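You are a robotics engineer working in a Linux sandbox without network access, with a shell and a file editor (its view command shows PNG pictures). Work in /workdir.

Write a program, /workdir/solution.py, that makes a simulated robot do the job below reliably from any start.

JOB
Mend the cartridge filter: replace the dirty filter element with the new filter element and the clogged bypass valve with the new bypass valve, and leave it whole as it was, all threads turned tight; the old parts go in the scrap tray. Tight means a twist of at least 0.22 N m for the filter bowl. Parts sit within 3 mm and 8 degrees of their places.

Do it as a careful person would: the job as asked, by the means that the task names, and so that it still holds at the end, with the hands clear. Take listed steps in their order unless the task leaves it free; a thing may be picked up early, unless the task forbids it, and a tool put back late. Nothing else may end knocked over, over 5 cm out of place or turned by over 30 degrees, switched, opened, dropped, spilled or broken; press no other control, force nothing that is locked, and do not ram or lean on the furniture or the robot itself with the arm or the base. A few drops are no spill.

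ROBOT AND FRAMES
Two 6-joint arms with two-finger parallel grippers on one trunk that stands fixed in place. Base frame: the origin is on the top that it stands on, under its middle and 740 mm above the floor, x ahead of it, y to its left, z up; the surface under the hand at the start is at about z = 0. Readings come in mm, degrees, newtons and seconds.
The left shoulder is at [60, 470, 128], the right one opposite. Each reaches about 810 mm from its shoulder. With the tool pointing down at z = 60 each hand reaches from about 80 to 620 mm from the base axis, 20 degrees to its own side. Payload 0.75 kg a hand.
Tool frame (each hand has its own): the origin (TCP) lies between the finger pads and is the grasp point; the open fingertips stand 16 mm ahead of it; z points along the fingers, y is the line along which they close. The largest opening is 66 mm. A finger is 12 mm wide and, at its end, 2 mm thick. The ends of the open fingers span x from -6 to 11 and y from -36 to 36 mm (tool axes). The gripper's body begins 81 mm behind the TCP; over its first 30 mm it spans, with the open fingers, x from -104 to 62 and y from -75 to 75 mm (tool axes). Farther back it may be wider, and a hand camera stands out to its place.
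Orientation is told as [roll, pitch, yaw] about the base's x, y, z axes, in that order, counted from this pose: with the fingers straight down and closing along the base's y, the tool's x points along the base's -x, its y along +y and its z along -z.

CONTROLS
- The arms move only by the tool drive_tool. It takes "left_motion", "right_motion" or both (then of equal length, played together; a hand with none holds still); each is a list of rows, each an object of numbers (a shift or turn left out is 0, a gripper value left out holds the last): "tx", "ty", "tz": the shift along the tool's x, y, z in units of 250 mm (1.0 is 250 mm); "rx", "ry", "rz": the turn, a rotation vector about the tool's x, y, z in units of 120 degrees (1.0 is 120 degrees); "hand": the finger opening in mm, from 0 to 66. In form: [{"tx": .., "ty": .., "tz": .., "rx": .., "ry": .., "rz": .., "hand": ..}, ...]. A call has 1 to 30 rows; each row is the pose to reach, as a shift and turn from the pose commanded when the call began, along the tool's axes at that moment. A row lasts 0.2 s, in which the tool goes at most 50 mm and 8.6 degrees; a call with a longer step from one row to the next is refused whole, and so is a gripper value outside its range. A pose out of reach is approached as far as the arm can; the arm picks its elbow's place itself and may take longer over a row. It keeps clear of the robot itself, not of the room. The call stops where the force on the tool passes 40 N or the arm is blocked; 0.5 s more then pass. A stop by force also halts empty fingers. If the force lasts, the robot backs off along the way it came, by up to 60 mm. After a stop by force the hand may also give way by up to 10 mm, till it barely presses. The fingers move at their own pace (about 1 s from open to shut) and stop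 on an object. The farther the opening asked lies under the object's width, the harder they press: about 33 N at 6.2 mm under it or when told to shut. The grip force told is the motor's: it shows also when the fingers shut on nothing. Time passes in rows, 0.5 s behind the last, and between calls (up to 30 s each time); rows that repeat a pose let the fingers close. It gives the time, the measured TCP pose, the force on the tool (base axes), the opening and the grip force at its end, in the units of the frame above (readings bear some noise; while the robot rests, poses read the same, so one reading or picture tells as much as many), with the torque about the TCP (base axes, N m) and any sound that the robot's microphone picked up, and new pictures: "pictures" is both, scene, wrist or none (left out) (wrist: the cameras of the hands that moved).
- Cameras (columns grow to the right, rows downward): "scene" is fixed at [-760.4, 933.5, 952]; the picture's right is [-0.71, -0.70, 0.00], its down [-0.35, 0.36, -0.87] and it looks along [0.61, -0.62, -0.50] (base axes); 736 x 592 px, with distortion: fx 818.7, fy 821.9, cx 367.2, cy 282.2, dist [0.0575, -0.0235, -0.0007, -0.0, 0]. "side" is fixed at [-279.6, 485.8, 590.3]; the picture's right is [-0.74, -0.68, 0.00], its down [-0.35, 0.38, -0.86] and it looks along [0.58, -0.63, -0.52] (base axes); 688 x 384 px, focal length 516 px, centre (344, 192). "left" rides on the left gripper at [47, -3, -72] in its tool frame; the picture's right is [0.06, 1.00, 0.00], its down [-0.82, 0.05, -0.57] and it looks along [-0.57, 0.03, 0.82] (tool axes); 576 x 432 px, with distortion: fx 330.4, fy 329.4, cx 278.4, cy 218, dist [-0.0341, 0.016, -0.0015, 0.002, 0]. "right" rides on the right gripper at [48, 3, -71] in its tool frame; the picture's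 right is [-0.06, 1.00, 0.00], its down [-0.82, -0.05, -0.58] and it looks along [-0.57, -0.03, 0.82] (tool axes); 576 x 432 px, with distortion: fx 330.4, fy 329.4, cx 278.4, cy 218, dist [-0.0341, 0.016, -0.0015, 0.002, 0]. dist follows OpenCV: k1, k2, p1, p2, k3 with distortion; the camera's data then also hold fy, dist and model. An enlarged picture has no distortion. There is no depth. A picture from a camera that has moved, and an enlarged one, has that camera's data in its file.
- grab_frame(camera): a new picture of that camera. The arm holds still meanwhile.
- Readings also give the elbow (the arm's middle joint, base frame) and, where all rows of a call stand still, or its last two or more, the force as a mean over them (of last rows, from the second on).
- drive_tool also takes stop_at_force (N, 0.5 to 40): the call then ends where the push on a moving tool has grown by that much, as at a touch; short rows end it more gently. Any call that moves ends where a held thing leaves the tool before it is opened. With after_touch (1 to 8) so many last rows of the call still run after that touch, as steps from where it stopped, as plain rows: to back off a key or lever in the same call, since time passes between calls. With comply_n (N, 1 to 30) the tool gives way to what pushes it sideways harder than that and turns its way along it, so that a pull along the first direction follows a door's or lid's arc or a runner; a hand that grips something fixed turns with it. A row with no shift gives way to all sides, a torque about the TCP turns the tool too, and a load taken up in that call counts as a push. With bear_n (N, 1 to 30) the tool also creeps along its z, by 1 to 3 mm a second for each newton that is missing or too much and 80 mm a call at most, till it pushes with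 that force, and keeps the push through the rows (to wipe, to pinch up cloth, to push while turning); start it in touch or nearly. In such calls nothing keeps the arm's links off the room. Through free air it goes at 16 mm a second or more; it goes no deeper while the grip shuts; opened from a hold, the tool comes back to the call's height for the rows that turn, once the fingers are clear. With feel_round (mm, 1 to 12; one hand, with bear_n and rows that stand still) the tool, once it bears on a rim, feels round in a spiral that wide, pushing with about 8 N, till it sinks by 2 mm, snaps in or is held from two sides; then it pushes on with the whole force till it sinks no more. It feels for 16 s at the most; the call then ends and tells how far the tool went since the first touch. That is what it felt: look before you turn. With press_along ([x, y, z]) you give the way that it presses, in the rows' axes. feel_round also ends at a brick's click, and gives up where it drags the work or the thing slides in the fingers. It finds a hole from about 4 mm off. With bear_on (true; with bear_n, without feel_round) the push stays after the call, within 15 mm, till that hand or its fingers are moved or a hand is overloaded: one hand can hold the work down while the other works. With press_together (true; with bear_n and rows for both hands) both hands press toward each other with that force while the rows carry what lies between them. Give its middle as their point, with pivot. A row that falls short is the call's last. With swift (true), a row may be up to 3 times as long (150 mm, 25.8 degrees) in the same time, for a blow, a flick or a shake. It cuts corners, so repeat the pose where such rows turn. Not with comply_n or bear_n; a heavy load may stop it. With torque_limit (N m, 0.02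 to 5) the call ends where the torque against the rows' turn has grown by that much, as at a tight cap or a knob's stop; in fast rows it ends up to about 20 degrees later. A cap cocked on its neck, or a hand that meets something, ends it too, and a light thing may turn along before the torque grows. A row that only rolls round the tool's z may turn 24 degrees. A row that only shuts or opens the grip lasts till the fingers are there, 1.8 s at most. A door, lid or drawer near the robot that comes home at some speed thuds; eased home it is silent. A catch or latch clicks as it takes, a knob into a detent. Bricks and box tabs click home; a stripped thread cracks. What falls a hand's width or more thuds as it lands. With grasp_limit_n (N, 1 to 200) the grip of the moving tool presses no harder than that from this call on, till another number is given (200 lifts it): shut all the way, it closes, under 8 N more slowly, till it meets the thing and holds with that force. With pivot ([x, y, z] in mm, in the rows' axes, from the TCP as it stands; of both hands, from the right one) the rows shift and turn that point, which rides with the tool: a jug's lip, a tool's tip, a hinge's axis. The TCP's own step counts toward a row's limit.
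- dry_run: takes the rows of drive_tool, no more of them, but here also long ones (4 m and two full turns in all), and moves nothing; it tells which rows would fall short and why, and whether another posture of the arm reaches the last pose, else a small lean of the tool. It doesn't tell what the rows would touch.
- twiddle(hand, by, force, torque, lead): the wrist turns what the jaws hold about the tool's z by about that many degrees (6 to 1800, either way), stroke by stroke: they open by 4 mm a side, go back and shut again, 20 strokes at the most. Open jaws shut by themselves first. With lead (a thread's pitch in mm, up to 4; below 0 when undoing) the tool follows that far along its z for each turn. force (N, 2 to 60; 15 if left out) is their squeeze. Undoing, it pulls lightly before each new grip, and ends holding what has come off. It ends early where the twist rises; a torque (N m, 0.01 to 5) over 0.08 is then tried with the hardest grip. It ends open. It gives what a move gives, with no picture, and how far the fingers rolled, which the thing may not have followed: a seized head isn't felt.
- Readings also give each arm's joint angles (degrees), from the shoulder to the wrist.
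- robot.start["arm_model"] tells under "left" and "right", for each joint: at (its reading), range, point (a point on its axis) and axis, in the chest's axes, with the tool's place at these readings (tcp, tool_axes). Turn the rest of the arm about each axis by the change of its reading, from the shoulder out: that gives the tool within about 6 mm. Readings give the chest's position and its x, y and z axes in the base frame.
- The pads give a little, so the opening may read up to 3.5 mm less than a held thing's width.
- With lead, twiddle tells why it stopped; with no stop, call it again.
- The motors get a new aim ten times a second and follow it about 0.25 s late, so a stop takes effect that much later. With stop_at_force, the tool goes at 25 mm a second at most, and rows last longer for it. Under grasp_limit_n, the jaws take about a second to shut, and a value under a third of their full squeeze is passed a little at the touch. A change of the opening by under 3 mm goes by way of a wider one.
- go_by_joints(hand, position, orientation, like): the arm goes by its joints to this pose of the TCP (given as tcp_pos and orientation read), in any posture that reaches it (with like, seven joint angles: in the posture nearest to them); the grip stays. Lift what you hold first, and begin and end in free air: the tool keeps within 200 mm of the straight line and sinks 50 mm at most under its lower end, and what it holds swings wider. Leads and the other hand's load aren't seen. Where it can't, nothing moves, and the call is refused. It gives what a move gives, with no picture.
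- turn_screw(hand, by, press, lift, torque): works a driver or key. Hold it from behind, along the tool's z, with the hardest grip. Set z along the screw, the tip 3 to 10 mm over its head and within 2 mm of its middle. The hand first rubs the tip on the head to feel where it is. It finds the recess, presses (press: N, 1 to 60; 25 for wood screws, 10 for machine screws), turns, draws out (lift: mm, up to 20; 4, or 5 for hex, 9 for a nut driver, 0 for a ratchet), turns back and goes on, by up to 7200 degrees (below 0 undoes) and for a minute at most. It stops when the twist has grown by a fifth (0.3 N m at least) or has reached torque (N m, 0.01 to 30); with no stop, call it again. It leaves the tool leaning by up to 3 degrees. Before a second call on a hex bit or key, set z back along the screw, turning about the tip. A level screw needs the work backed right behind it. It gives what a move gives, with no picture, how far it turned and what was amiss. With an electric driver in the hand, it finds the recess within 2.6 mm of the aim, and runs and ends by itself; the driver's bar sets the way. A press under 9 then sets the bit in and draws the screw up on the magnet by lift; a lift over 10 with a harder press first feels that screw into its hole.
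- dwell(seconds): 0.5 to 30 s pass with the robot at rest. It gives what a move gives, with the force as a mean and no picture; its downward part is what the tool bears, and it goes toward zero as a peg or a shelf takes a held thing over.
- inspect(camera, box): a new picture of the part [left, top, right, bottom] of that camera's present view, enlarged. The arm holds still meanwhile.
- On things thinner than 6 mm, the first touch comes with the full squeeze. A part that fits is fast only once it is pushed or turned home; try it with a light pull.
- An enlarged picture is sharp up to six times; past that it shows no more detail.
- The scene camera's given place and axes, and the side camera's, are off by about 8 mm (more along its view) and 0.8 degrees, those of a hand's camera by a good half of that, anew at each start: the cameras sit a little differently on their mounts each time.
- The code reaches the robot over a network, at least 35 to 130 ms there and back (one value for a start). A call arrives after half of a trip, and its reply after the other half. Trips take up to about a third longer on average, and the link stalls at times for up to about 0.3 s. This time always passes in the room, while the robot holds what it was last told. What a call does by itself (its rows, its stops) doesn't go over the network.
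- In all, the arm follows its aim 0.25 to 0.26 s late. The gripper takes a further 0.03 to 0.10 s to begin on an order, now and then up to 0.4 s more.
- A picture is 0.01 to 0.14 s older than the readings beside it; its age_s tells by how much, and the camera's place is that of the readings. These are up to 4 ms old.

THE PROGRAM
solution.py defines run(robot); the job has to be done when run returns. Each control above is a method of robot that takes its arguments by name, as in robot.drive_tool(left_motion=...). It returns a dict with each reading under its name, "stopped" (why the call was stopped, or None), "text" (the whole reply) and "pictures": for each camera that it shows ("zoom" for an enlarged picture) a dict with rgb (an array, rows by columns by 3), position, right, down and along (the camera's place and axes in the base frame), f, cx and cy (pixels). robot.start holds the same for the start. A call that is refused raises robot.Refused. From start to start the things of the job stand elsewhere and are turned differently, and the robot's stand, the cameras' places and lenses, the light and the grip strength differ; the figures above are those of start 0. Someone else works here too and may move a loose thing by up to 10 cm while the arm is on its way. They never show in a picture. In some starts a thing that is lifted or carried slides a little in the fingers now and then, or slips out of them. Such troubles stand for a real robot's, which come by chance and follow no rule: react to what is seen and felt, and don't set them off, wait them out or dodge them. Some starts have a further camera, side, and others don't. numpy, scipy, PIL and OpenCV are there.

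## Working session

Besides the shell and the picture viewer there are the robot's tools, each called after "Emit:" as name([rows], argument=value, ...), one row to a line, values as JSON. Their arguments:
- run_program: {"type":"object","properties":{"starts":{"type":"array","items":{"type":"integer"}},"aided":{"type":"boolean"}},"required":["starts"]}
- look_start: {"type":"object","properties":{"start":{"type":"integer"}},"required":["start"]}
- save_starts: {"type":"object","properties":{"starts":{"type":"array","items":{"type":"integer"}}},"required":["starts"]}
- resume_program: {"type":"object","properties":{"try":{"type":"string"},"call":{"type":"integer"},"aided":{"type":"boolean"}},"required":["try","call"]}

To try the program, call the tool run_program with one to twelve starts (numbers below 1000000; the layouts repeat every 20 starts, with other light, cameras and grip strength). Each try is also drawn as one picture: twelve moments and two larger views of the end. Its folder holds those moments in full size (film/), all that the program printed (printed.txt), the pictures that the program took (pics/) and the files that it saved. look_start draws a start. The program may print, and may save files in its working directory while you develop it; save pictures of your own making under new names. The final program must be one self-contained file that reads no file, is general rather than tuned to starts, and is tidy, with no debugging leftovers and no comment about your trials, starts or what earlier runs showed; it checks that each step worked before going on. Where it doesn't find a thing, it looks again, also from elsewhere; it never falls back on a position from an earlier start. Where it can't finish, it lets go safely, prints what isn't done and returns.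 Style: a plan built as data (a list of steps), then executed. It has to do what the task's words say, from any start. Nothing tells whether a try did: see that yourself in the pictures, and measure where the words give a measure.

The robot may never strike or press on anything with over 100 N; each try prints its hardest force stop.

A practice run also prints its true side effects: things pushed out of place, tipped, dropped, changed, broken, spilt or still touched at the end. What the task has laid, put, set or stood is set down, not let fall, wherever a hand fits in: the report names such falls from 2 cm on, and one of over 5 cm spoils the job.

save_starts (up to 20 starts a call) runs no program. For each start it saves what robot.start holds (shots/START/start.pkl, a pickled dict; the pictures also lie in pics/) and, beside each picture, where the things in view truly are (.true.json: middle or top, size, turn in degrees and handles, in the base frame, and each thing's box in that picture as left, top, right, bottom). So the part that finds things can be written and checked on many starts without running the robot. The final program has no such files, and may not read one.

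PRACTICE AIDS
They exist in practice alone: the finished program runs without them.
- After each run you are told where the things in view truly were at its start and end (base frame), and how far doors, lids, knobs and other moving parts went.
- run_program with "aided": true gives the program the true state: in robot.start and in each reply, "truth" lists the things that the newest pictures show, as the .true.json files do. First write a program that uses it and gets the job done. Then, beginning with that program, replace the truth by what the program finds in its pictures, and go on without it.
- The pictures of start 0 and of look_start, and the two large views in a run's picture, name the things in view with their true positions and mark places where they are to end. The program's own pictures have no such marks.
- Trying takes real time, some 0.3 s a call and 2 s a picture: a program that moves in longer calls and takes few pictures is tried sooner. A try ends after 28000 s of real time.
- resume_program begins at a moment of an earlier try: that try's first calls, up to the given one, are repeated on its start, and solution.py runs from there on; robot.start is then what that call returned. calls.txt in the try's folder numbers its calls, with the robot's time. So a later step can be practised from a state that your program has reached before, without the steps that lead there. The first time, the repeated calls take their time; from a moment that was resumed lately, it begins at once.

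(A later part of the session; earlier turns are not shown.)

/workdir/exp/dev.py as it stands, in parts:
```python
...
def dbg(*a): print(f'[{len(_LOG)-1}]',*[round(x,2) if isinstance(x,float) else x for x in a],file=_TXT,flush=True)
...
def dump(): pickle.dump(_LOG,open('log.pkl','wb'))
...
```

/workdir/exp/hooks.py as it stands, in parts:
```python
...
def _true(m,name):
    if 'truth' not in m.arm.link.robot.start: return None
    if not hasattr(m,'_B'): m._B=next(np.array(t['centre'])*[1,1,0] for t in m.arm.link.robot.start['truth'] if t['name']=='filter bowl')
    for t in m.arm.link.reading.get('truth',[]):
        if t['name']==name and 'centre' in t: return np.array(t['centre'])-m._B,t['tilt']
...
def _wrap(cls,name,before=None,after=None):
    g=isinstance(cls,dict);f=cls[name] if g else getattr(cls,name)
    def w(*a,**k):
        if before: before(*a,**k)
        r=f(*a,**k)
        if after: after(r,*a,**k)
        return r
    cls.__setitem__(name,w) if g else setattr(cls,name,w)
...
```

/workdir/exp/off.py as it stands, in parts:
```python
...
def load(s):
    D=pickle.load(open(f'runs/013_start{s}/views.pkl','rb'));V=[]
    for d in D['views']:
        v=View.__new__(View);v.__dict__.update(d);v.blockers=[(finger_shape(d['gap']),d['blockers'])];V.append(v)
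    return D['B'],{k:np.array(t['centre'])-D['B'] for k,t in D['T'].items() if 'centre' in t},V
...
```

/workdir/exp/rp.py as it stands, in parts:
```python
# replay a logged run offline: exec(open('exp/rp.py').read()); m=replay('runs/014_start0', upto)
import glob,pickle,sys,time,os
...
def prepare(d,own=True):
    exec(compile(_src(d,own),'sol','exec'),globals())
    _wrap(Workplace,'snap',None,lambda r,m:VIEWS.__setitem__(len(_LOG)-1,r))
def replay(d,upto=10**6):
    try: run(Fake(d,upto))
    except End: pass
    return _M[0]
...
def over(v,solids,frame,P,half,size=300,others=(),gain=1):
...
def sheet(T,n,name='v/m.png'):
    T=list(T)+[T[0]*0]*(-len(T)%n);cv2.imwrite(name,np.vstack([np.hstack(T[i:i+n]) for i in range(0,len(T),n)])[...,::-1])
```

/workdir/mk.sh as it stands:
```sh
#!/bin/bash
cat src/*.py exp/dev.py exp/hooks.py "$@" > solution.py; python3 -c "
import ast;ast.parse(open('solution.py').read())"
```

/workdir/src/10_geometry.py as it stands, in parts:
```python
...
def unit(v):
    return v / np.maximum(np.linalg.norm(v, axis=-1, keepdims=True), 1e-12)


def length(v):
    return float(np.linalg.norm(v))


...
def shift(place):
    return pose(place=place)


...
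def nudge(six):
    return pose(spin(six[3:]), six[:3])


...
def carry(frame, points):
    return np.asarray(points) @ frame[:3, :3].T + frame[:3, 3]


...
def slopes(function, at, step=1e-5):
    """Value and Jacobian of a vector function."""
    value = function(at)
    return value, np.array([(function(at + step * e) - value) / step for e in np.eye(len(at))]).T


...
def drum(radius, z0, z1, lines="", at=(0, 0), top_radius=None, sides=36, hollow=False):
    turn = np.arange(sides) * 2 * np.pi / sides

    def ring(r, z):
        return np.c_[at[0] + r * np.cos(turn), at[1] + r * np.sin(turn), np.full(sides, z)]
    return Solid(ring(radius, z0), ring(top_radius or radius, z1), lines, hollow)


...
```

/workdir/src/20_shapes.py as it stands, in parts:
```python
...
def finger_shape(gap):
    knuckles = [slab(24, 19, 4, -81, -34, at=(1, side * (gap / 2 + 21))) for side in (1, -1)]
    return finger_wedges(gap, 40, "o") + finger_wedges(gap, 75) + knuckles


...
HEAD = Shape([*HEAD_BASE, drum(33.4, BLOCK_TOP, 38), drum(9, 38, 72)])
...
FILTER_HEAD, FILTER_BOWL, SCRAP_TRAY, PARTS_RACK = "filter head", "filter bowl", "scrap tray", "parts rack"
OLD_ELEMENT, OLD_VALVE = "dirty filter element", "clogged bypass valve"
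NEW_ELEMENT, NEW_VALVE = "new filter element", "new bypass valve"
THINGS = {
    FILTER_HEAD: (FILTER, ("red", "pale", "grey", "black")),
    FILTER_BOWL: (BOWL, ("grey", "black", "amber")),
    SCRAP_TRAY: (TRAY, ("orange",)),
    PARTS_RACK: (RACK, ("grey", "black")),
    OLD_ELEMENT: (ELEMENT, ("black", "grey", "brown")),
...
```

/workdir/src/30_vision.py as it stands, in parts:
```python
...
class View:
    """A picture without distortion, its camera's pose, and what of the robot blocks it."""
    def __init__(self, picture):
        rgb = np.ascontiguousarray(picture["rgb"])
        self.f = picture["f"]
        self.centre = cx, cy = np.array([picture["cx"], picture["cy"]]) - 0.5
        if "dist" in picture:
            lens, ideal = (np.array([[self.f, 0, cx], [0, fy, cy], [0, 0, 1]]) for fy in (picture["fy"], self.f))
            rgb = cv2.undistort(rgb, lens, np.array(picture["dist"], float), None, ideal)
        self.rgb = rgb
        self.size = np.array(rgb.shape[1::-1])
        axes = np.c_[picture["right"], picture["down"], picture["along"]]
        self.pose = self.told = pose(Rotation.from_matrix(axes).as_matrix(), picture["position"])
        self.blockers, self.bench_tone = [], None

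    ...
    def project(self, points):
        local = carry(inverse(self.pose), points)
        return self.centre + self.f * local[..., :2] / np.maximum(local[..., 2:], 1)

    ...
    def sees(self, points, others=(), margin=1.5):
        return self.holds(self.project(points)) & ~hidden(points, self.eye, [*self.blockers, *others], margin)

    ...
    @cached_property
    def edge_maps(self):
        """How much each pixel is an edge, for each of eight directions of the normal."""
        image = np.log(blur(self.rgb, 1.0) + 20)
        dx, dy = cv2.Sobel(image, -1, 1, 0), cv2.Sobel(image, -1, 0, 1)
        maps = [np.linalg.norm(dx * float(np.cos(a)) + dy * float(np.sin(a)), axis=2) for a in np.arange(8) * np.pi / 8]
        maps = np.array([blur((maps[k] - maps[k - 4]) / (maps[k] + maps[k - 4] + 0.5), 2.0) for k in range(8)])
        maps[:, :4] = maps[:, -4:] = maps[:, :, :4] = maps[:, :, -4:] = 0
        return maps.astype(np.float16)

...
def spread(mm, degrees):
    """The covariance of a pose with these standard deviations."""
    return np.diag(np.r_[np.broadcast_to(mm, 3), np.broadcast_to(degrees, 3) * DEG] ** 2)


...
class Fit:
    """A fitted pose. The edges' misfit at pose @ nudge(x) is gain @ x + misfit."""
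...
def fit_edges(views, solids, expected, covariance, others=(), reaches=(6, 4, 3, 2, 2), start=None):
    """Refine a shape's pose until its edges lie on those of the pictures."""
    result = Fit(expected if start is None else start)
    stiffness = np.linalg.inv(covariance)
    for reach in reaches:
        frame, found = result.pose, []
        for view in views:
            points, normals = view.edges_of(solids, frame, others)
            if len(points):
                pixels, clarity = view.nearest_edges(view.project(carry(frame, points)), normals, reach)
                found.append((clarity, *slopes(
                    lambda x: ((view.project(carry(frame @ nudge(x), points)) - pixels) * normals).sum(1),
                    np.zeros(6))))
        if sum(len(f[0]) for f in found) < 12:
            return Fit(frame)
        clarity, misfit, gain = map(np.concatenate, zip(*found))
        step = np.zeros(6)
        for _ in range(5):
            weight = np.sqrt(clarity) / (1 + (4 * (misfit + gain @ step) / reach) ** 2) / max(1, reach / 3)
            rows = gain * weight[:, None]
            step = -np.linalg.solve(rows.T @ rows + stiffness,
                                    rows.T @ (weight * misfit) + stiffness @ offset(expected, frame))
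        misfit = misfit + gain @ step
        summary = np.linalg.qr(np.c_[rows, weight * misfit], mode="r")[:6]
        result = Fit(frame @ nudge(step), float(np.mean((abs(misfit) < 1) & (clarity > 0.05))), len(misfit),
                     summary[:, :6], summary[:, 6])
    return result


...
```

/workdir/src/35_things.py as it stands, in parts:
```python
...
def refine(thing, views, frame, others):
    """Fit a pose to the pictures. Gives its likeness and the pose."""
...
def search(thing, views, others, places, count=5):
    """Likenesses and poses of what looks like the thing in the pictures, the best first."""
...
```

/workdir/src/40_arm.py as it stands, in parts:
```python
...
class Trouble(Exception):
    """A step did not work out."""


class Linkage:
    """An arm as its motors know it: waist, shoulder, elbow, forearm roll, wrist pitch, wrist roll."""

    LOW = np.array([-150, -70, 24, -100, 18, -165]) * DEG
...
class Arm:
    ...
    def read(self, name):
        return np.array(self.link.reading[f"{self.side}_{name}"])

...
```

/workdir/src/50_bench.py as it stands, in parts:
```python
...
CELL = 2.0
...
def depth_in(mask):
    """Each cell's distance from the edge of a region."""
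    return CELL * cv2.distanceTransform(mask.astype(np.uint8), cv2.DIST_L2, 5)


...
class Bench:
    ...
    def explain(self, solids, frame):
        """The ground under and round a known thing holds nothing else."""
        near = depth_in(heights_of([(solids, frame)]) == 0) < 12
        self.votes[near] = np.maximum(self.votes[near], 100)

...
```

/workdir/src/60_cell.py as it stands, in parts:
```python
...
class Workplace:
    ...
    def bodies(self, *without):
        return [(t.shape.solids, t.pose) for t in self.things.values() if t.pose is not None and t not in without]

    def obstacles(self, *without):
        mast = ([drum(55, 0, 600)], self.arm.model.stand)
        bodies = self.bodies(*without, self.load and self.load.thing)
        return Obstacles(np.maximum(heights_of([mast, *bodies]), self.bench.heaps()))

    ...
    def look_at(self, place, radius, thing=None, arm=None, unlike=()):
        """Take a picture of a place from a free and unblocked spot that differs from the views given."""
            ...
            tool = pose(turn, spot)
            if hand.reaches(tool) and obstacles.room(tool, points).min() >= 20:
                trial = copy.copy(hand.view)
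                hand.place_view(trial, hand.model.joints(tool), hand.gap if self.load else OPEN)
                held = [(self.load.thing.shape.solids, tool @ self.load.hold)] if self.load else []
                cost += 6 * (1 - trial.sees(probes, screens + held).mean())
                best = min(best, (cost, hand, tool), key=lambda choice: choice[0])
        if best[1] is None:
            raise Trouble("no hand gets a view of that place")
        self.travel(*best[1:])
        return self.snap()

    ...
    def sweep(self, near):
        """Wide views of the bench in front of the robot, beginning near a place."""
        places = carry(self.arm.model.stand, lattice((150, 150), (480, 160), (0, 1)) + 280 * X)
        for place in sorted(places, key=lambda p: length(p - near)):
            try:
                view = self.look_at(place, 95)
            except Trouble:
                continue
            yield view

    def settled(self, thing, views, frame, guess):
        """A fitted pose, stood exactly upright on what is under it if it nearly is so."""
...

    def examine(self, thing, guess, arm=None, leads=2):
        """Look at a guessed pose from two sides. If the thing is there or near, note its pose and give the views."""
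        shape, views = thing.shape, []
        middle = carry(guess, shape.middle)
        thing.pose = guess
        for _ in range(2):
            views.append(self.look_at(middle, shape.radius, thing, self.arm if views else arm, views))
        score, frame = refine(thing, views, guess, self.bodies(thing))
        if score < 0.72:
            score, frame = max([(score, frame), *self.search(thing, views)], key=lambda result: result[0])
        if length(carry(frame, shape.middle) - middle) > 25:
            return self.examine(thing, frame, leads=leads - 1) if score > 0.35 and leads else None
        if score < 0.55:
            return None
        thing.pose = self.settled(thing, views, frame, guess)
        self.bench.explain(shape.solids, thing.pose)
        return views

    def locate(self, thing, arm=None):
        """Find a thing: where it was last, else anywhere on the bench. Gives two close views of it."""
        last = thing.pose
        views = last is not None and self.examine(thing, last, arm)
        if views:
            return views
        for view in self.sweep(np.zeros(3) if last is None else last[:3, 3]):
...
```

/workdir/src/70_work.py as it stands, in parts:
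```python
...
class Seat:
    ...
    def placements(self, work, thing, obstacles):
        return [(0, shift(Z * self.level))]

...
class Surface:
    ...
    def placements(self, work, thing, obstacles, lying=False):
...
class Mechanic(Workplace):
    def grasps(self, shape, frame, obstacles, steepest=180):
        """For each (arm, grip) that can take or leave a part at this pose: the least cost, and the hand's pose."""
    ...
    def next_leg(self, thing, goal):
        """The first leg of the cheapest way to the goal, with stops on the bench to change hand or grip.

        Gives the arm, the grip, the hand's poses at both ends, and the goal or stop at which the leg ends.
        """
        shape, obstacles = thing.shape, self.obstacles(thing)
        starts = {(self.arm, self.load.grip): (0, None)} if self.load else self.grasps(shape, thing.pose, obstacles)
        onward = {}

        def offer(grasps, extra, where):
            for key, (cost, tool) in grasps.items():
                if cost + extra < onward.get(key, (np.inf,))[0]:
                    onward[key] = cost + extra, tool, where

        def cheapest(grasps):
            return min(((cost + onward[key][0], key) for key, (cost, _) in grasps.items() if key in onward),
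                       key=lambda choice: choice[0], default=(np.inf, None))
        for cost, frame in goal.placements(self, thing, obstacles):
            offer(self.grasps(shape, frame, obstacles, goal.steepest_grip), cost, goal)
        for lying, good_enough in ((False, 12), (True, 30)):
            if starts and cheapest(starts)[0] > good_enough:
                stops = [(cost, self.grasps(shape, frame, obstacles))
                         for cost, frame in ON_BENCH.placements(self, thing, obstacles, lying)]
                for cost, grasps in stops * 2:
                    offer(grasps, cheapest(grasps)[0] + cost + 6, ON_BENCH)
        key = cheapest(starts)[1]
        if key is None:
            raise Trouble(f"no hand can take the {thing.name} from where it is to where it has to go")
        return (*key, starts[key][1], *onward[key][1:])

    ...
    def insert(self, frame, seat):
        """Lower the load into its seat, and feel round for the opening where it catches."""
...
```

View /workdir/v/m.png

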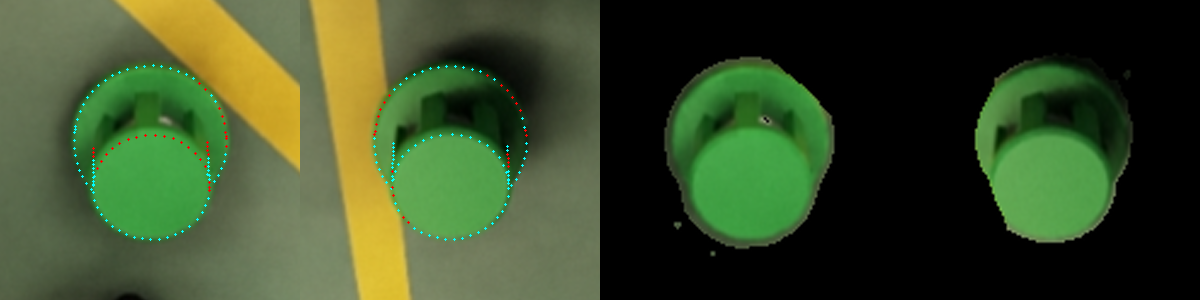

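```bash
cd /workdir && cat > ed.py <<'EOF'
import glob
def rep(old,new,files=None):
    hits=[f for f in (files or sorted(glob.glob('/workdir/src/*.py'))+['/workdir/exp/hooks.py']) if old in open(f).read()]
    assert len(hits)==1 and open(hits[0]).read().count(old)==1,(hits,old[:80])
    s=open(hits[0]).read().replace(old,new);open(hits[0],'w').write(s)
def repdef(name,new,file):
    import ast
    f=glob.glob(f'/workdir/src/{file}*')[0];s=open(f).read();L=s.split('\n')
    n=[x for x in ast.walk(ast.parse(s)) if isinstance(x,(ast.FunctionDef,ast.ClassDef)) and x.name==name];assert len(n)==1,(name,len(n))
    a=min([n[0].lineno]+[d.lineno for d in n[0].decorator_list])
    L[a-1:n[0].end_lineno+(0 if new.strip() else 1)]=new.strip('\n').split('\n') if new.strip() else [];open(f,'w').write('\n'.join(L))
EOF
cat > /tmp/e.py <<'EOF'
import sys;sys.path.insert(0,'/workdir')
from ed import *
rep('''                found.append((clarity, *slopes(
                    lambda x: ((view.project(carry(frame @ nudge(x), points)) - pixels) * normals).sum(1),
                    np.zeros(6))))''','''                tolerance = np.maximum(1, 0.7 * view.f / np.linalg.norm(carry(frame, points) - view.eye, axis=1))
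                found.append((clarity, tolerance, *slopes(
                    lambda x: ((view.project(carry(frame @ nudge(x), points)) - pixels) * normals).sum(1),
                    np.zeros(6))))''')
rep("clarity, misfit, gain = map(np.concatenate, zip(*found))","clarity, tolerance, misfit, gain = map(np.concatenate, zip(*found))")
rep('''        result = Fit(frame @ nudge(step), float(np.mean((abs(misfit) < 1) & (clarity > 0.05))), len(misfit),
                     summary[:, :6], summary[:, 6])''','''        matched = float(np.mean((abs(misfit) < tolerance) & (clarity > 0.05)))
        result = Fit(frame @ nudge(step), matched, len(misfit), summary[:, :6], summary[:, 6])''')
rep("return CELL * cv2.distanceTransform(mask.astype(np.uint8), cv2.DIST_L2, 5)","return CELL * cv2.distanceTransform(mask.astype(np.uint8), cv2.DIST_L2, 5).clip(0, 1000)")
repdef('examine','''
    def examine(self, thing, guess, arm=None, leads=2):
        """Look at a guessed pose from two sides. If the thing is there or near, note its pose and give the views."""
        shape, views = thing.shape, []
        middle = carry(guess, shape.middle)
        known, thing.pose = thing.pose, guess
        try:
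            while len(views) < 2:
                views.append(self.look_at(middle, shape.radius, thing, self.arm if views else arm, views))
        except OutOfSight:
            return None
        finally:
            thing.pose = known
        results = [refine(thing, views, guess, self.bodies(thing))]
        if results[0][0] < 0.72:
            results = sorted(results + self.search(thing, views), key=lambda result: -result[0])
        near = [(score, frame) for score, frame in results if length(carry(frame, shape.middle) - middle) < 25]
        if near and near[0][0] > max(0.55, results[0][0] - 0.2):
            thing.pose = self.settled(thing, views, near[0][1], guess)
            self.bench.explain(shape.solids, thing.pose)
            return views
        score, frame = results[0]
        return self.examine(thing, frame, leads=leads - 1) if score > 0.35 and leads else None
''','60')
rep('raise Trouble("no hand gets a view of that place")','raise OutOfSight("no hand gets a view of that place")')
rep('''            except Trouble:
                continue
            yield view''','''            except OutOfSight:
                continue
            yield view''')
rep('''    """A step did not work out."""
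''','''    """A step did not work out."""


class OutOfSight(Trouble):
    """A place can't be looked at."""
''')
EOF
python3 /tmp/e.py && ./mk.sh
```

```text
(no output)
```

Emit:
run_program(starts=[0], aided=true)

```text
start 0: the program ran to its end; ended at 285 s after 83 calls; force stops 0; side effects: none; picture: runs/015_start0/film.png
truly, at the start (base frame, mm): new filter element middle [409.0, 33.0, 31.0], turned 11.0 degrees; new bypass valve middle [205.0, -206.0, 15.0], turned 15.0 degrees; filter bowl middle [315.0, 38.0, 78.0], turned -90.0 degrees; scrap tray top [325.0, 183.0, 4.0], turned -90.0 degrees; tall wing nut middle [254.0, 316.0, 62.0], turned -90.0 degrees; scrap tray middle [325.0, 183.0, 15.0], turned -90.0 degrees; pushrod middle [326.0, 311.0, 39.0], turned -90.0 degrees; pushrod middle [326.0, 351.0, 39.0], turned -90.0 degrees; oil filler cap middle [254.0, 371.0, 30.0], turned -90.0 degrees; long-shafted drive gear middle [322.0, -271.0, 39.0], turned -90.0 degrees; pushrod middle [326.0, 391.0, 39.0], turned -90.0 degrees; bronze bush middle [258.0, -271.0, 15.0], turned -90.0 degrees; tall wing nut middle [254.0, 426.0, 62.0], turned -90.0 degrees; pushrod middle [326.0, 431.0, 39.0], turned -90.0 degrees; black idler gear middle [322.0, -343.0, 31.0], turned -90.0 degrees; bronze bush middle [258.0, -343.0, 15.0], turned -90.0 degrees
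truly, at the end (base frame, mm): new filter element middle [409.0, 33.0, 31.0], turned 11.0 degrees; new bypass valve middle [205.0, -206.0, 15.0], turned 15.0 degrees; filter bowl middle [315.0, 38.0, 78.0], turned -90.0 degrees; scrap tray top [325.0, 183.0, 4.0], turned -90.0 degrees; tall wing nut middle [254.0, 426.0, 62.0], turned -90.0 degrees; tall wing nut middle [254.0, 316.0, 62.0], turned -90.0 degrees; pushrod middle [326.0, 431.0, 39.0], turned -90.0 degrees; pushrod middle [326.0, 391.0, 39.0], turned -90.0 degrees; oil filler cap middle [254.0, 371.0, 30.0], turned -90.0 degrees; pushrod middle [326.0, 351.0, 39.0], turned -90.0 degrees; pushrod middle [326.0, 311.0, 39.0], turned -90.0 degrees; bronze bush middle [258.0, -343.0, 15.0], turned -90.0 degrees; black idler gear middle [322.0, -343.0, 31.0], turned -90.0 degrees; clear rocker cover middle [450.0, 418.0, 43.0], turned -90.0 degrees; long-shafted drive gear middle [322.0, -271.0, 39.0], turned -90.0 degrees; bronze bush middle [258.0, -271.0, 15.0], turned -90.0 degrees
Stopped: no hand can take the new bypass valve from where it is to where it has to go. Not done: put the new bypass valve within reach; put the new filter element within reach; unscrew the filter bowl; stand the filter bowl on the bench; put the clogged bypass valve in the scrap tray; put the dirty filter element in the scrap tray; fit the new filter element; fit the new bypass valve; put the filter bowl back; screw the filter bowl tight.
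```

```bash
cd /workdir && cat > /tmp/e.py <<'EOF'
import sys;sys.path.insert(0,'/workdir')
from ed import *
rep('''        for cost, frame in goal.placements(self, thing, obstacles):
            offer(self.grasps(shape, frame, obstacles, goal.steepest_grip), cost, goal)
''','''        at_goal = self.obstacles(thing, self.things[FILTER_HEAD]) if isinstance(goal, Seat) else obstacles
        for cost, frame in goal.placements(self, thing, at_goal):
            offer(self.grasps(shape, frame, at_goal, goal.steepest_grip), cost, goal)
''')
EOF
python3 /tmp/e.py && ./mk.sh; cat > lg.sh <<'EOF'
#!/bin/bash
# lg.sh [n]: logs of the last n runs
for d in $(ls -d runs/*_start* -t | head -${1:-1} | tac); do echo "== $d"; cat $d/dbg.txt | sed 's/  */ /g; s/\[ /[/g; s/\. / /g; s/\.\]/]/g; s/ filter//; s/ bypass//' | cut -c1-${W:-200} | tail -n +${2:-1}; done
EOF
chmod +x lg.sh
```

```text
(no output)
```

Emit:
run_program(starts=[0], aided=true)

```text
start 0: the program ran to its end; ended at 923 s after 428 calls; force stops 0; side effects: none; picture: runs/016_start0/film.png
truly, at the start (base frame, mm): new filter element middle [409.0, 33.0, 31.0], turned 11.0 degrees; new bypass valve middle [205.0, -206.0, 15.0], turned 15.0 degrees; filter bowl middle [315.0, 38.0, 78.0], turned -90.0 degrees; scrap tray top [325.0, 183.0, 4.0], turned -90.0 degrees; tall wing nut middle [254.0, 316.0, 62.0], turned -90.0 degrees; scrap tray middle [325.0, 183.0, 15.0], turned -90.0 degrees; pushrod middle [326.0, 311.0, 39.0], turned -90.0 degrees; pushrod middle [326.0, 351.0, 39.0], turned -90.0 degrees; oil filler cap middle [254.0, 371.0, 30.0], turned -90.0 degrees; long-shafted drive gear middle [322.0, -271.0, 39.0], turned -90.0 degrees; pushrod middle [326.0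, 391.0, 39.0], turned -90.0 degrees; bronze bush middle [258.0, -271.0, 15.0], turned -90.0 degrees; tall wing nut middle [254.0, 426.0, 62.0], turned -90.0 degrees; pushrod middle [326.0, 431.0, 39.0], turned -90.0 degrees; black idler gear middle [322.0, -343.0, 31.0], turned -90.0 degrees; bronze bush middle [258.0, -343.0, 15.0], turned -90.0 degrees
truly, at the end (base frame, mm): new filter element middle [315.0, 38.0, 57.0], turned -29.0 degrees; new bypass valve middle [316.0, 37.0, 92.0], turned 75.0 degrees; filter bowl middle [315.0, 37.0, 85.0], turned -120.0 degrees; dirty filter element middle [286.0, 182.0, 35.0], turned -79.0 degrees; scrap tray top [325.0, 183.0, 4.0], turned -90.0 degrees; tall wing nut middle [254.0, 426.0, 62.0], turned -90.0 degrees; tall wing nut middle [254.0, 316.0, 62.0], turned -90.0 degrees; pushrod middle [326.0, 431.0, 39.0], turned -90.0 degrees; pushrod middle [326.0, 391.0, 39.0], turned -90.0 degrees; oil filler cap middle [254.0, 371.0, 30.0], turned -90.0 degrees; pushrod middle [326.0, 351.0, 39.0], turned -90.0 degrees; pushrod middle [326.0, 311.0, 39.0], turned -90.0 degrees; bronze bush middle [258.0, -343.0, 15.0], turned -90.0 degrees; black idler gear middle [322.0, -343.0, 31.0], turned -90.0 degrees; clear rocker cover middle [450.0, 418.0, 43.0], turned -90.0 degrees; long-shafted drive gear middle [322.0, -271.0, 39.0], turned -90.0 degrees
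Stopped: drive_tool was refused: the rows must be a list of 1 to 30 entries. Not done: screw the filter bowl tight.
```

```bash
cd /workdir && ./lg.sh 1 8
```

```text
== runs/016_start0
[53] STEP make_ready ('new valve',) t 141.6 real 158
[58] examine new valve right True [0.72] best 0.72 [-110.8 -243.7 14.9] tilt 0 ERR [-0.8 0.3 -0.1] truetilt 0
[58] leg new valve right -15 [-112.1 -243.3 33.5] z[14.1 -4.6] -> [-0.7 -1.2 110.5] z[7.4 12.8] Seat 77
[58] STEP make_ready ('new element',) t 183.0 real 182
[63] examine new element right True [0.9] best 0.9 [94.5 -4.2 31 ] tilt 0 ERR [0.5 0.8 0 ] truetilt 0
[63] leg new element left -15 [95.5 -3.3 51.5] z[-11.4 -9.4] -> [-0.7 1.2 77.5] z[7.4 -12.8] Seat 26.0
[63] STEP unscrew () t 196.6 real 193
[68] examine bowl right True [0.92] best 0.92 [0.1 0.1 78 ] tilt 0 ERR [0.1 0.1 -0 ] truetilt 0
[85] pinch [0.3 0.7 131.6] z[-0.1 0 ] 34.7 seen 0.92 [1.1 -1.8 0.5]
[95] pinch [0.5 0.5 134.5] z[0.1 0 ] 33.9 seen 0.92 [2 -1.9 -0.3]
[109] pinch [-0.1 0.2 136.2] z[0 0.2] 33.9 seen 0.92 [1.1 -2.3 0.8]
[118] pinch [-0.2 -0.2 137.9] z[0 -0] 33.9 seen 0.92 [-3.6 7.3 0 ]
[127] pinch [0.1 0.1 139.2] z[0.1 0 ] 33.9 seen 0.92 [-2.7 3.5 -0.2]
[130] STEP bring ('filter bowl',) t 317.1 real 287
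[133] leg bowl left 0 False -> [-168 103 106.5] z[0 0] Surface 0
[139] hold [-1 -0.3 0.2 0.2 0.3 -0.1] [-169.9 106.7 96 ] tilt 1 ERR [0.1 0.7 0 ] truetilt 0 was [0.5 0.1 -0.2] truetilt 0
[141] let_go [-166 101 106.5] z[0.1 -1 ] [1.9 -3.3 9.4] Mz -0.03 33.9
[148] examine bowl left True [0.84] best 0.84 [-165.6 100.3 52 ] tilt 0 ERR [-0.6 0.3 -0 ] truetilt 0
[148] STEP bring ('clogged valve',) t 355.7 real 324
[152] examine clogged valve left True [0.85] best 0.85 [-0.5 -0 91.9] tilt 0 ERR [-0.5 -0 -0.1] truetilt 0
[152] leg clogged valve left 0 [-0.5 -1 110.5] z[0 -0] -> [60.9 157.5 37.5] z[0 0] Surface 4
[156] examine scrap tray left True [0.9] best 0.9 [11.2 143.3 14.7] tilt 0 ERR [1.2 -1.7 -0.3] truetilt 0
[156] leg clogged valve left 0 [0 -0.9 110.5] z[0 -0] -> [62.9 155.5 37.5] z[0 0] Surface 4
[167] pinch [1.2 -0.5 111.5] z[-0.1 0.1] 20.2 seen 0.81 [-2.3 3.3 0.2]
[171] hold [-1.1 -0.1 1.6 0.1 1.9 -0.1] [61.3 151.6 68.7] tilt 1 ERR [-0.7 1.6 1.7] truetilt 1 was [-0.1 1.4 0.1] truetilt 1
[173] let_go [66.2 158.1 38.4] z[1.8 -1.3] [0.2 1 11.4] Mz -0.01 20.2
[180] examine clogged valve left True [0.94] best 0.94 [65 157.6 18.9] tilt 0 ERR [-1 0.6 -0.1] truetilt 0
[180] STEP bring ('dirty element',) t 421.3 real 384
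[184] examine dirty element left True [0.92] best 0.92 [0.4 0.4 57 ] tilt 0 ERR [0.4 0.4 0 ] truetilt 0
[184] leg dirty element left 0 [0.8 -0.5 78 ] z[0 0] -> [-27.1 143.5 56 ] z[0 0] Surface 4
[188] examine scrap tray left True [0.96] best 0.96 [11.4 143.1 14.7] tilt 0 ERR [1.4 -1.9 -0.3] truetilt 0
[188] leg dirty element left 0 [0.8 -0.5 78 ] z[0 0] -> [-27.5 143.1 56 ] z[0 0] Surface 4
[199] pinch [1.3 0 78.7] z[0 0] 51.8 seen 0.96 [0.3 -0.1 -0.1]
[203] hold [-0.5 -0.6 0.7 0.3 0 -0.1] [-27.6 142.5 81.5] tilt 1 ERR [0.4 0.5 0.5] truetilt 1 was [1.3 0.5 -0.2] truetilt 1
[205] let_go [-27.3 142.9 56.5] z[-0.1 -0 ] [-2.1 -0.1 12.2] Mz 0.04 51.8
[212] examine dirty element left True [0.96] best 0.96 [-28.8 145.3 35 ] tilt 0 ERR [0.2 1.3 -0 ] truetilt 0
[212] STEP bring ('new element',) t 487.8 real 435
[216] examine new element left True [0.91] best 0.91 [94.2 -4.8 31 ] tilt 0 ERR [0.2 0.2 0 ] truetilt 0
[216] leg new element left 0 [95.2 -5.2 52 ] z[-0 0] -> [0.5 -0.9 78 ] z[0 0] Seat 26.0
[228] pinch [94.9 -4.7 49.9] z[0 0.1] 52.9 seen 0.95 [1.4 -1.4 -0.1]
[232] hold [0 -0.6 1.5 0.1 -0.3 -0 ] [-1.9 -2.7 125.2] tilt 1 ERR [0.1 1.3 1.2] truetilt 1 was [0.7 1.5 -0.3] truetilt 1
[240] let_go [0.8 -0.3 75.8] z[-0 0.1] [-1.7 3.6 8.2] Mz 0.02 52.9
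[247] examine new element left True [0.92] best 0.92 [-0.5 -0.1 57 ] tilt 0 ERR [-0.5 0.9 0 ] truetilt 0
[247] STEP bring ('new valve',) t 555.2 real 472
[252] examine new valve left True [0.77] best 0.77 [-109.4 -243.4 14.9] tilt 0 ERR [0.6 0.6 -0.1] truetilt 0
[252] leg new valve right -15 [-110.8 -243.4 33.5] z[14.8 -0.3] -> [-0.7 -1.2 110.5] z[7.4 12.8] Seat 77
[264] pinch [-110.9 -243.3 33.7] z[14.9 -0.3] 20.4 seen 0.71 [-0.2 0 0.7]
[268] hold [-3.7 -0.7 2.7 -0.1 2.1 0 ] [-0.1 -3.8 124 ] tilt 2 ERR [-1.1 -0.8 2 ] truetilt 0 was [-0.1 2.3 -0.6] truetilt 0
[274] >> drive_tool stopped in row 3 (right hand): it sank and bears again, or is held from two sides; the commanded pose is now the measured one ['the right tool went since the first touch: [-1.8, -3
[274] let_go [-0.7 -1.1 111.1] z[8.8 15.9] [0.8 1.3 1.2] Mz 0.01 20.4
[282] examine new valve right True [0.9] best 0.9 [0.6 0.4 91.9] tilt 0 ERR [-0.4 1.4 -0.1] truetilt 0
[282] STEP bring ('filter bowl',) t 634.4 real 514
[286] examine bowl right True [0.75] best 0.75 [-164.9 100.8 52 ] tilt 0 ERR [0.1 0.8 -0 ] truetilt 0
[286] leg bowl left 0 [-164.5 99.8 106.5] z[-0 0] -> [0.5 -0.9 140 ] z[0 0] Seat 33.5
[303] pinch [-164.8 99.4 106.4] z[0.1 -0.2] 33.9 seen 0.84 [-0.9 -0.5 0.2]
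[307] hold [0 -0.2 -0.4 0.3 0.1 -0 ] [0.3 -0.2 181.7] tilt 0 ERR [0.3 0.8 -0.3] truetilt 0 was [0.6 1.1 0.1] truetilt 0
[316] let_go [1.6 -0.9 141.1] z[0.2 -0.5] [1.3 -2.2 1.3] Mz 0.04 33.9
[323] examine bowl left True [0.89] best 0.89 [-0 -0.1 85.5] tilt 0 ERR [-0 -0.1 0.5] truetilt 0
[323] STEP tighten () t 711.8 real 554
[327] examine bowl left True [0.89] best 0.89 [0 -0 85.5] tilt 0 ERR [0 -0 0.5] truetilt 0
[337] pinch [0.1 0 141.2] z[0.1 -0.1] 33.9 seen 0.87 [-1.6 3 0.4]
[338] TROUBLE drive_tool was refused: the rows must be a list of 1 to 30 entries ['attempt', 'tighten', 'stroke', 'roll', 'drive', 'call']
[338] let_go [0.3 -0.3 141.2] z[0.2 -0.1] [0 0.7 6.1] Mz -0.02 33.9
[346] examine bowl left True [0.9] best 0.9 [0.3 -0.5 85.5] tilt 0 ERR [0.3 0.5 0.5] truetilt 0
[354] pinch [0.1 0.1 138.6] z[0 0] 33.9 seen 0.88 [2.9 -5.2 2.6]
[355] TROUBLE drive_tool was refused: the rows must be a list of 1 to 30 entries ['attempt', 'tighten', 'stroke', 'roll', 'drive', 'call']
[355] let_go [-0 0.1 138.6] z[0 0] [2.6 -3.7 0.7] Mz -0.02 33.9
[363] examine bowl left True [0.89] best 0.89 [-0.3 -0.2 85.5] tilt 0 ERR [-0.3 -0.2 0.5] truetilt 0
[370] pinch [0.3 -0.1 138.1] z[-0.2 0.3] 33.9 seen 0.88 [0.7 0 0.7]
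[371] TROUBLE drive_tool was refused: the rows must be a list of 1 to 30 entries ['attempt', 'tighten', 'stroke', 'roll', 'drive', 'call']
[371] let_go [-0.1 0.1 138.1] z[0.1 0.1] [6 -10.7 -0.1] Mz -0.03 33.9
[379] examine bowl left True [0.88] best 0.88 [-0.3 -0.4 85.5] tilt 0 ERR [-0.3 0.6 0.5] truetilt 0
[385] pinch [-0.8 -0.1 141.3] z[-0.1 0.3] 33.9 seen 0.86 [-0.4 1.8 0.1]
[386] TROUBLE drive_tool was refused: the rows must be a list of 1 to 30 entries ['attempt', 'tighten', 'stroke', 'roll', 'drive', 'call']
[386] let_go [0.5 0.4 141.2] z[-0.3 -0 ] [2.8 -6 0.5] Mz -0.02 33.9
[394] examine bowl left True [0.88] best 0.88 [0.1 0.1 85.5] tilt 0 ERR [0.1 0.1 0.5] truetilt 0
[400] pinch [0.1 0.5 140.3] z[0.1 0.4] 33.9 seen 0.87 [3 -5 1.3]
[401] TROUBLE drive_tool was refused: the rows must be a list of 1 to 30 entries ['attempt', 'tighten', 'stroke', 'roll', 'drive', 'call']
[401] let_go [0.5 0.7 140.5] z[0 0] [4.1 -7.6 3.8] Mz 0.06 33.9
[409] examine bowl left True [0.9] best 0.9 [0.2 -0.6 85.5] tilt 0 ERR [0.2 0.4 0.5] truetilt 0
[417] pinch [-0.5 -0.1 138.6] z[-0 0.2] 33.9 seen 0.9 [0.9 -1.6 0.1]
[418] TROUBLE drive_tool was refused: the rows must be a list of 1 to 30 entries ['attempt', 'tighten', 'stroke', 'roll', 'drive', 'call']
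[418] STEP stand_clear () t 913.1 real 654
[418] let_go [-0.4 -0 138.7] z[-0 0.2] [1.6 -2.4 -0.4] Mz 0.06 33.9
```

View /workdir/runs/016_start0/film.png

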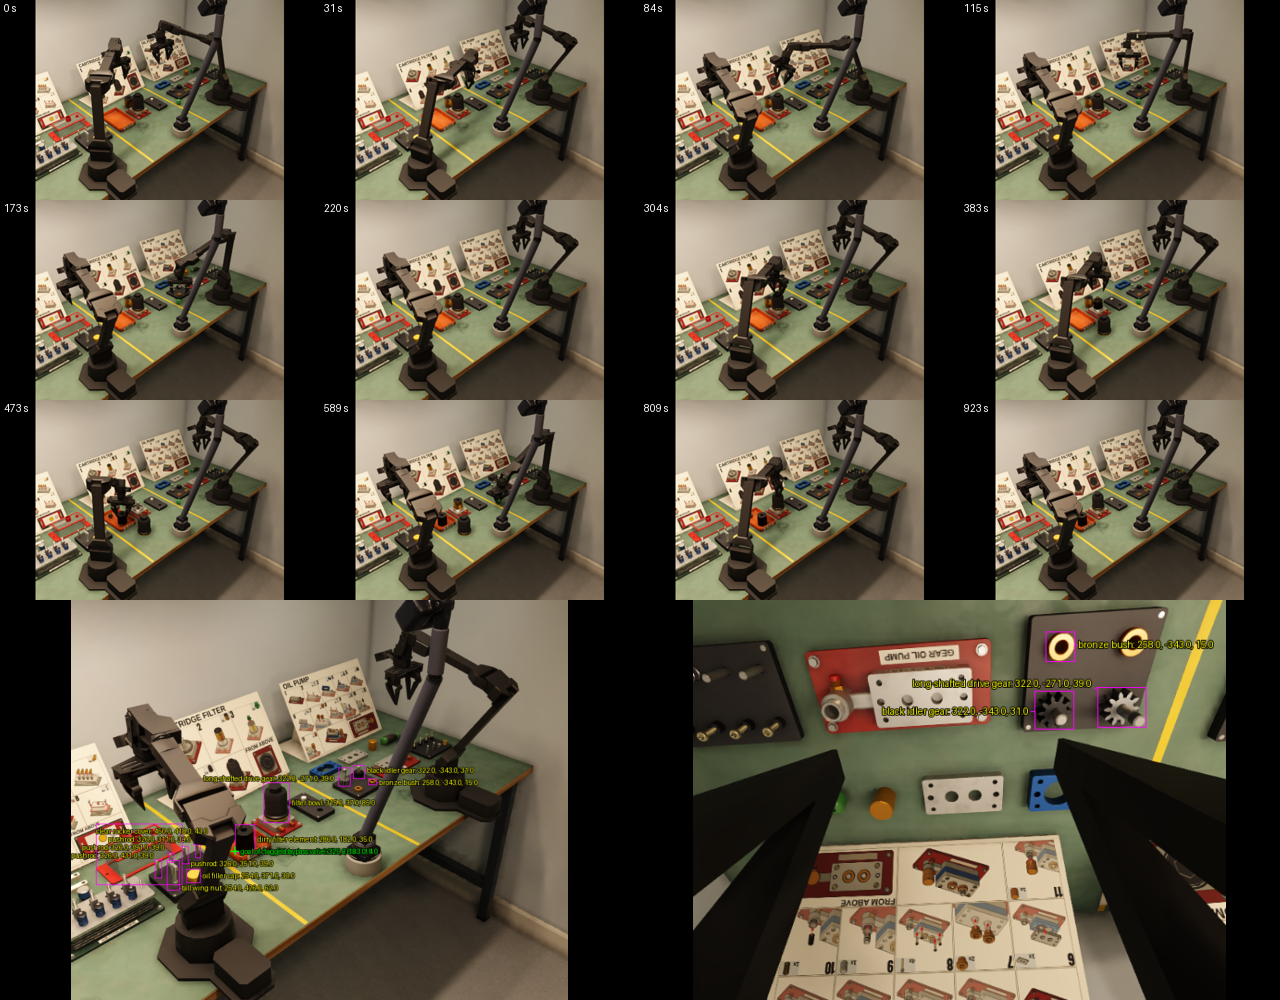

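```bash
cd /workdir && cat > exp/grab.py <<'EOF'
# replay a run and pickle the views with the truth of that moment
exec(open('exp/rp.py').read())
d=sys.argv[1];prepare(d);OUT={}
def _keep(v,m):
    T={n:_true(m,n) for n in m.things}
    OUT[len(_LOG)-1]=dict(v={k:x for k,x in v.__dict__.items() if k not in('blockers','edge_maps','tones')},tool=v.blockers[0][1],gap=m.arm.gap,T=T,side=m.arm.side,
      poses={n:t.pose for n,t in m.things.items()},open=m.things[FILTER_HEAD].shape is HEAD,load=m.load and (m.load.thing.name,m.load.hold,m.load.grip))
_wrap(Workplace,'snap',None,_keep)
_TXT=open('/dev/null','w')
replay(d,int(sys.argv[2]) if len(sys.argv)>2 else 10**6);pickle.dump(OUT,open(d+'/views.pkl','wb'))
EOF
cat > exp/vw.py <<'EOF'
exec(open('exp/rp.py').read())
for f in sorted(glob.glob('src/*.py')): exec(open(f).read())
np.set_printoptions(precision=2,suppress=True,linewidth=200)
def views(d):
    D=pickle.load(open(glob.glob(f'runs/{d}*')[0]+'/views.pkl','rb'))
    for k,e in D.items():
        v=View.__new__(View);v.__dict__.update(e['v']);v.blockers=[(finger_shape(e['gap']),e['tool'])];e['v']=v
    return D
def bodies(e,*wo): return [((HEAD if n==FILTER_HEAD and e['open'] else THINGS[n][0]).solids,p) for n,p in e['poses'].items() if p is not None and n not in wo]
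EOF
export OMP_NUM_THREADS=1; time python3 exp/grab.py runs/016_start0 330 | tail -3
cat > /tmp/a.py <<'EOF'
exec(open('exp/vw.py').read())
D=views('016');T=[]
for k,e in D.items():
    if e['load'] and k>135:
        n,h,g=e['load'];v=e['v'];sh=THINGS[n][0];f=e['tool']@h
        fit=fit_edges([v],sh.solids,f,spread((2,.3,2),(.3,3,.01)),bodies(e,n));P=carry(f,sh.middle);print(k,n,fit.matched,fit.count)
        T.append(over(v,sh.solids,fit.pose,P,sh.radius*1.3,400,gain=1.8))
sheet(T,3)
EOF
rm -f v/*; python3 /tmp/a.py
```

```text
136 filter bowl 0.9761904761904762 168
139 filter bowl 0.9763313609467456 169
171 clogged bypass valve 0.8928571428571429 84
203 dirty filter element 0.9129129129129129 333
232 new filter element 0.9096045197740112 354
268 new bypass valve 0.9375 112
307 filter bowl 0.9161676646706587 167
real	1m19.278s
user	1m17.952s
sys	0m0.929s
```

View /workdir/v/m.png

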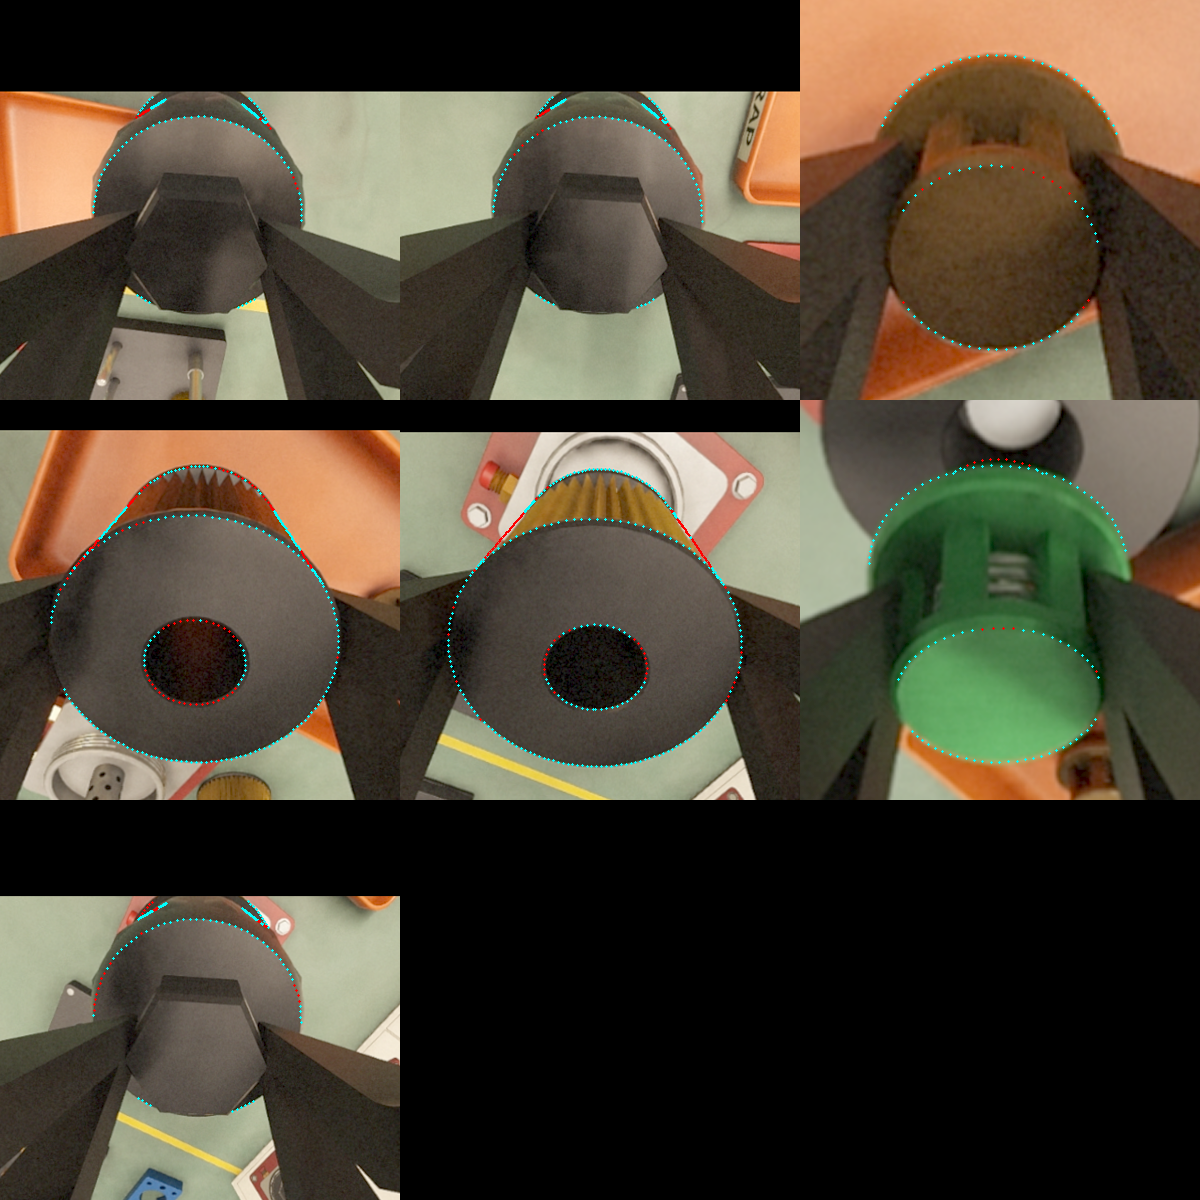

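```bash
cd /workdir && cat > /tmp/a.py <<'EOF'
exec(open('exp/vw.py').read())
D=views('016');C=[]
for k,e in D.items():
    for n in (OLD_VALVE,NEW_VALVE):
        if e['T'][n] is None: continue
        c=e['T'][n][0];v=e['v']
        if length(v.eye-c)<230 and v.sees(c[None],bodies(e,n,FILTER_HEAD,NEW_ELEMENT,OLD_ELEMENT))[0]: C.append((k,n,c,v,e))
print([(k,n[0],round(length(v.eye-c))) for k,n,c,v,e in C])
def mk(rt,zt,rf,f0,f1): return [drum(8.2,0,11,"sb",top_radius=9.2),drum(rf,f0,f1,"o"),drum(11,14,zt,"st",top_radius=rt)]
for p in [(10.4,29.8,14.7,11,14),(10.7,29.8,15,11,14),(10.7,29.8,14.9,11.3,13.8),(10.8,29.7,15,11.3,13.7),(10.6,29.8,15,11.4,13.6),(10.9,29.6,15,11.4,13.6)]:
    S=mk(*p);R=[]
    for k,n,c,v,e in C:
        f=shift(c-15*Z);fit=fit_edges([v],S,f,spread(8,(.5,.5,.01)),bodies(e,n));d=carry(fit.pose,15*Z)-c
        R.append((d@unit(v.eye-c),fit.matched))
    R=np.array(R);print(p,R[:,0].round(1),np.median(R[:,0]).round(2),R[:,1].mean().round(3))
EOF
export OMP_NUM_THREADS=1; python3 /tmp/a.py
```

```text
[(55, 'n', 162), (58, 'n', 161), (150, 'c', 162), (152, 'c', 160), (158, 'c', 151), (171, 'c', 98), (178, 'c', 160), (180, 'c', 163), (249, 'n', 161), (252, 'n', 154), (255, 'n', 144), (268, 'n', 95), (279, 'n', 175), (282, 'n', 166)]
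(10.4, 29.8, 14.7, 11, 14) [ 3.3 -0.2 -1.9  2.5  0.6  2.8  4.2  4.7  1.5  0.  -0.2  2.4  1.2  5.1] 1.95 0.919
(10.7, 29.8, 15, 11, 14) [ 2.3 -2.1 -6.2  0.7 -4.   1.1  1.5  1.9 -0.9  0.9  1.4  1.1 -2.3  2.2] 0.98 0.918
(10.7, 29.8, 14.9, 11.3, 13.8) [ 3.3 -1.3 -6.2  0.7 -4.1  1.6  2.5  3.   0.1 -0.1  2.9  1.6 -2.3  3.5] 1.14 0.902
(10.8, 29.7, 15, 11.3, 13.7) [ 2.3 -2.3  1.   0.2  0.8  1.2  1.7  2.2 -0.7  1.6  1.8  1.4 -3.4  2.8] 1.32 0.903
(10.6, 29.8, 15, 11.4, 13.6) [ 0.7 -1.3 -4.8  0.9 -2.9  1.6  2.4  2.6 -0.   1.3  1.8  1.8 -1.2  3.1] 1.09 0.915
(10.9, 29.6, 15, 11.4, 13.6) [ 1.7 -2.7  1.5 -1.1  0.6  1.2  1.6  2.1 -0.5  1.3  1.8  1.6 -5.   2.5] 1.41 0.898
```

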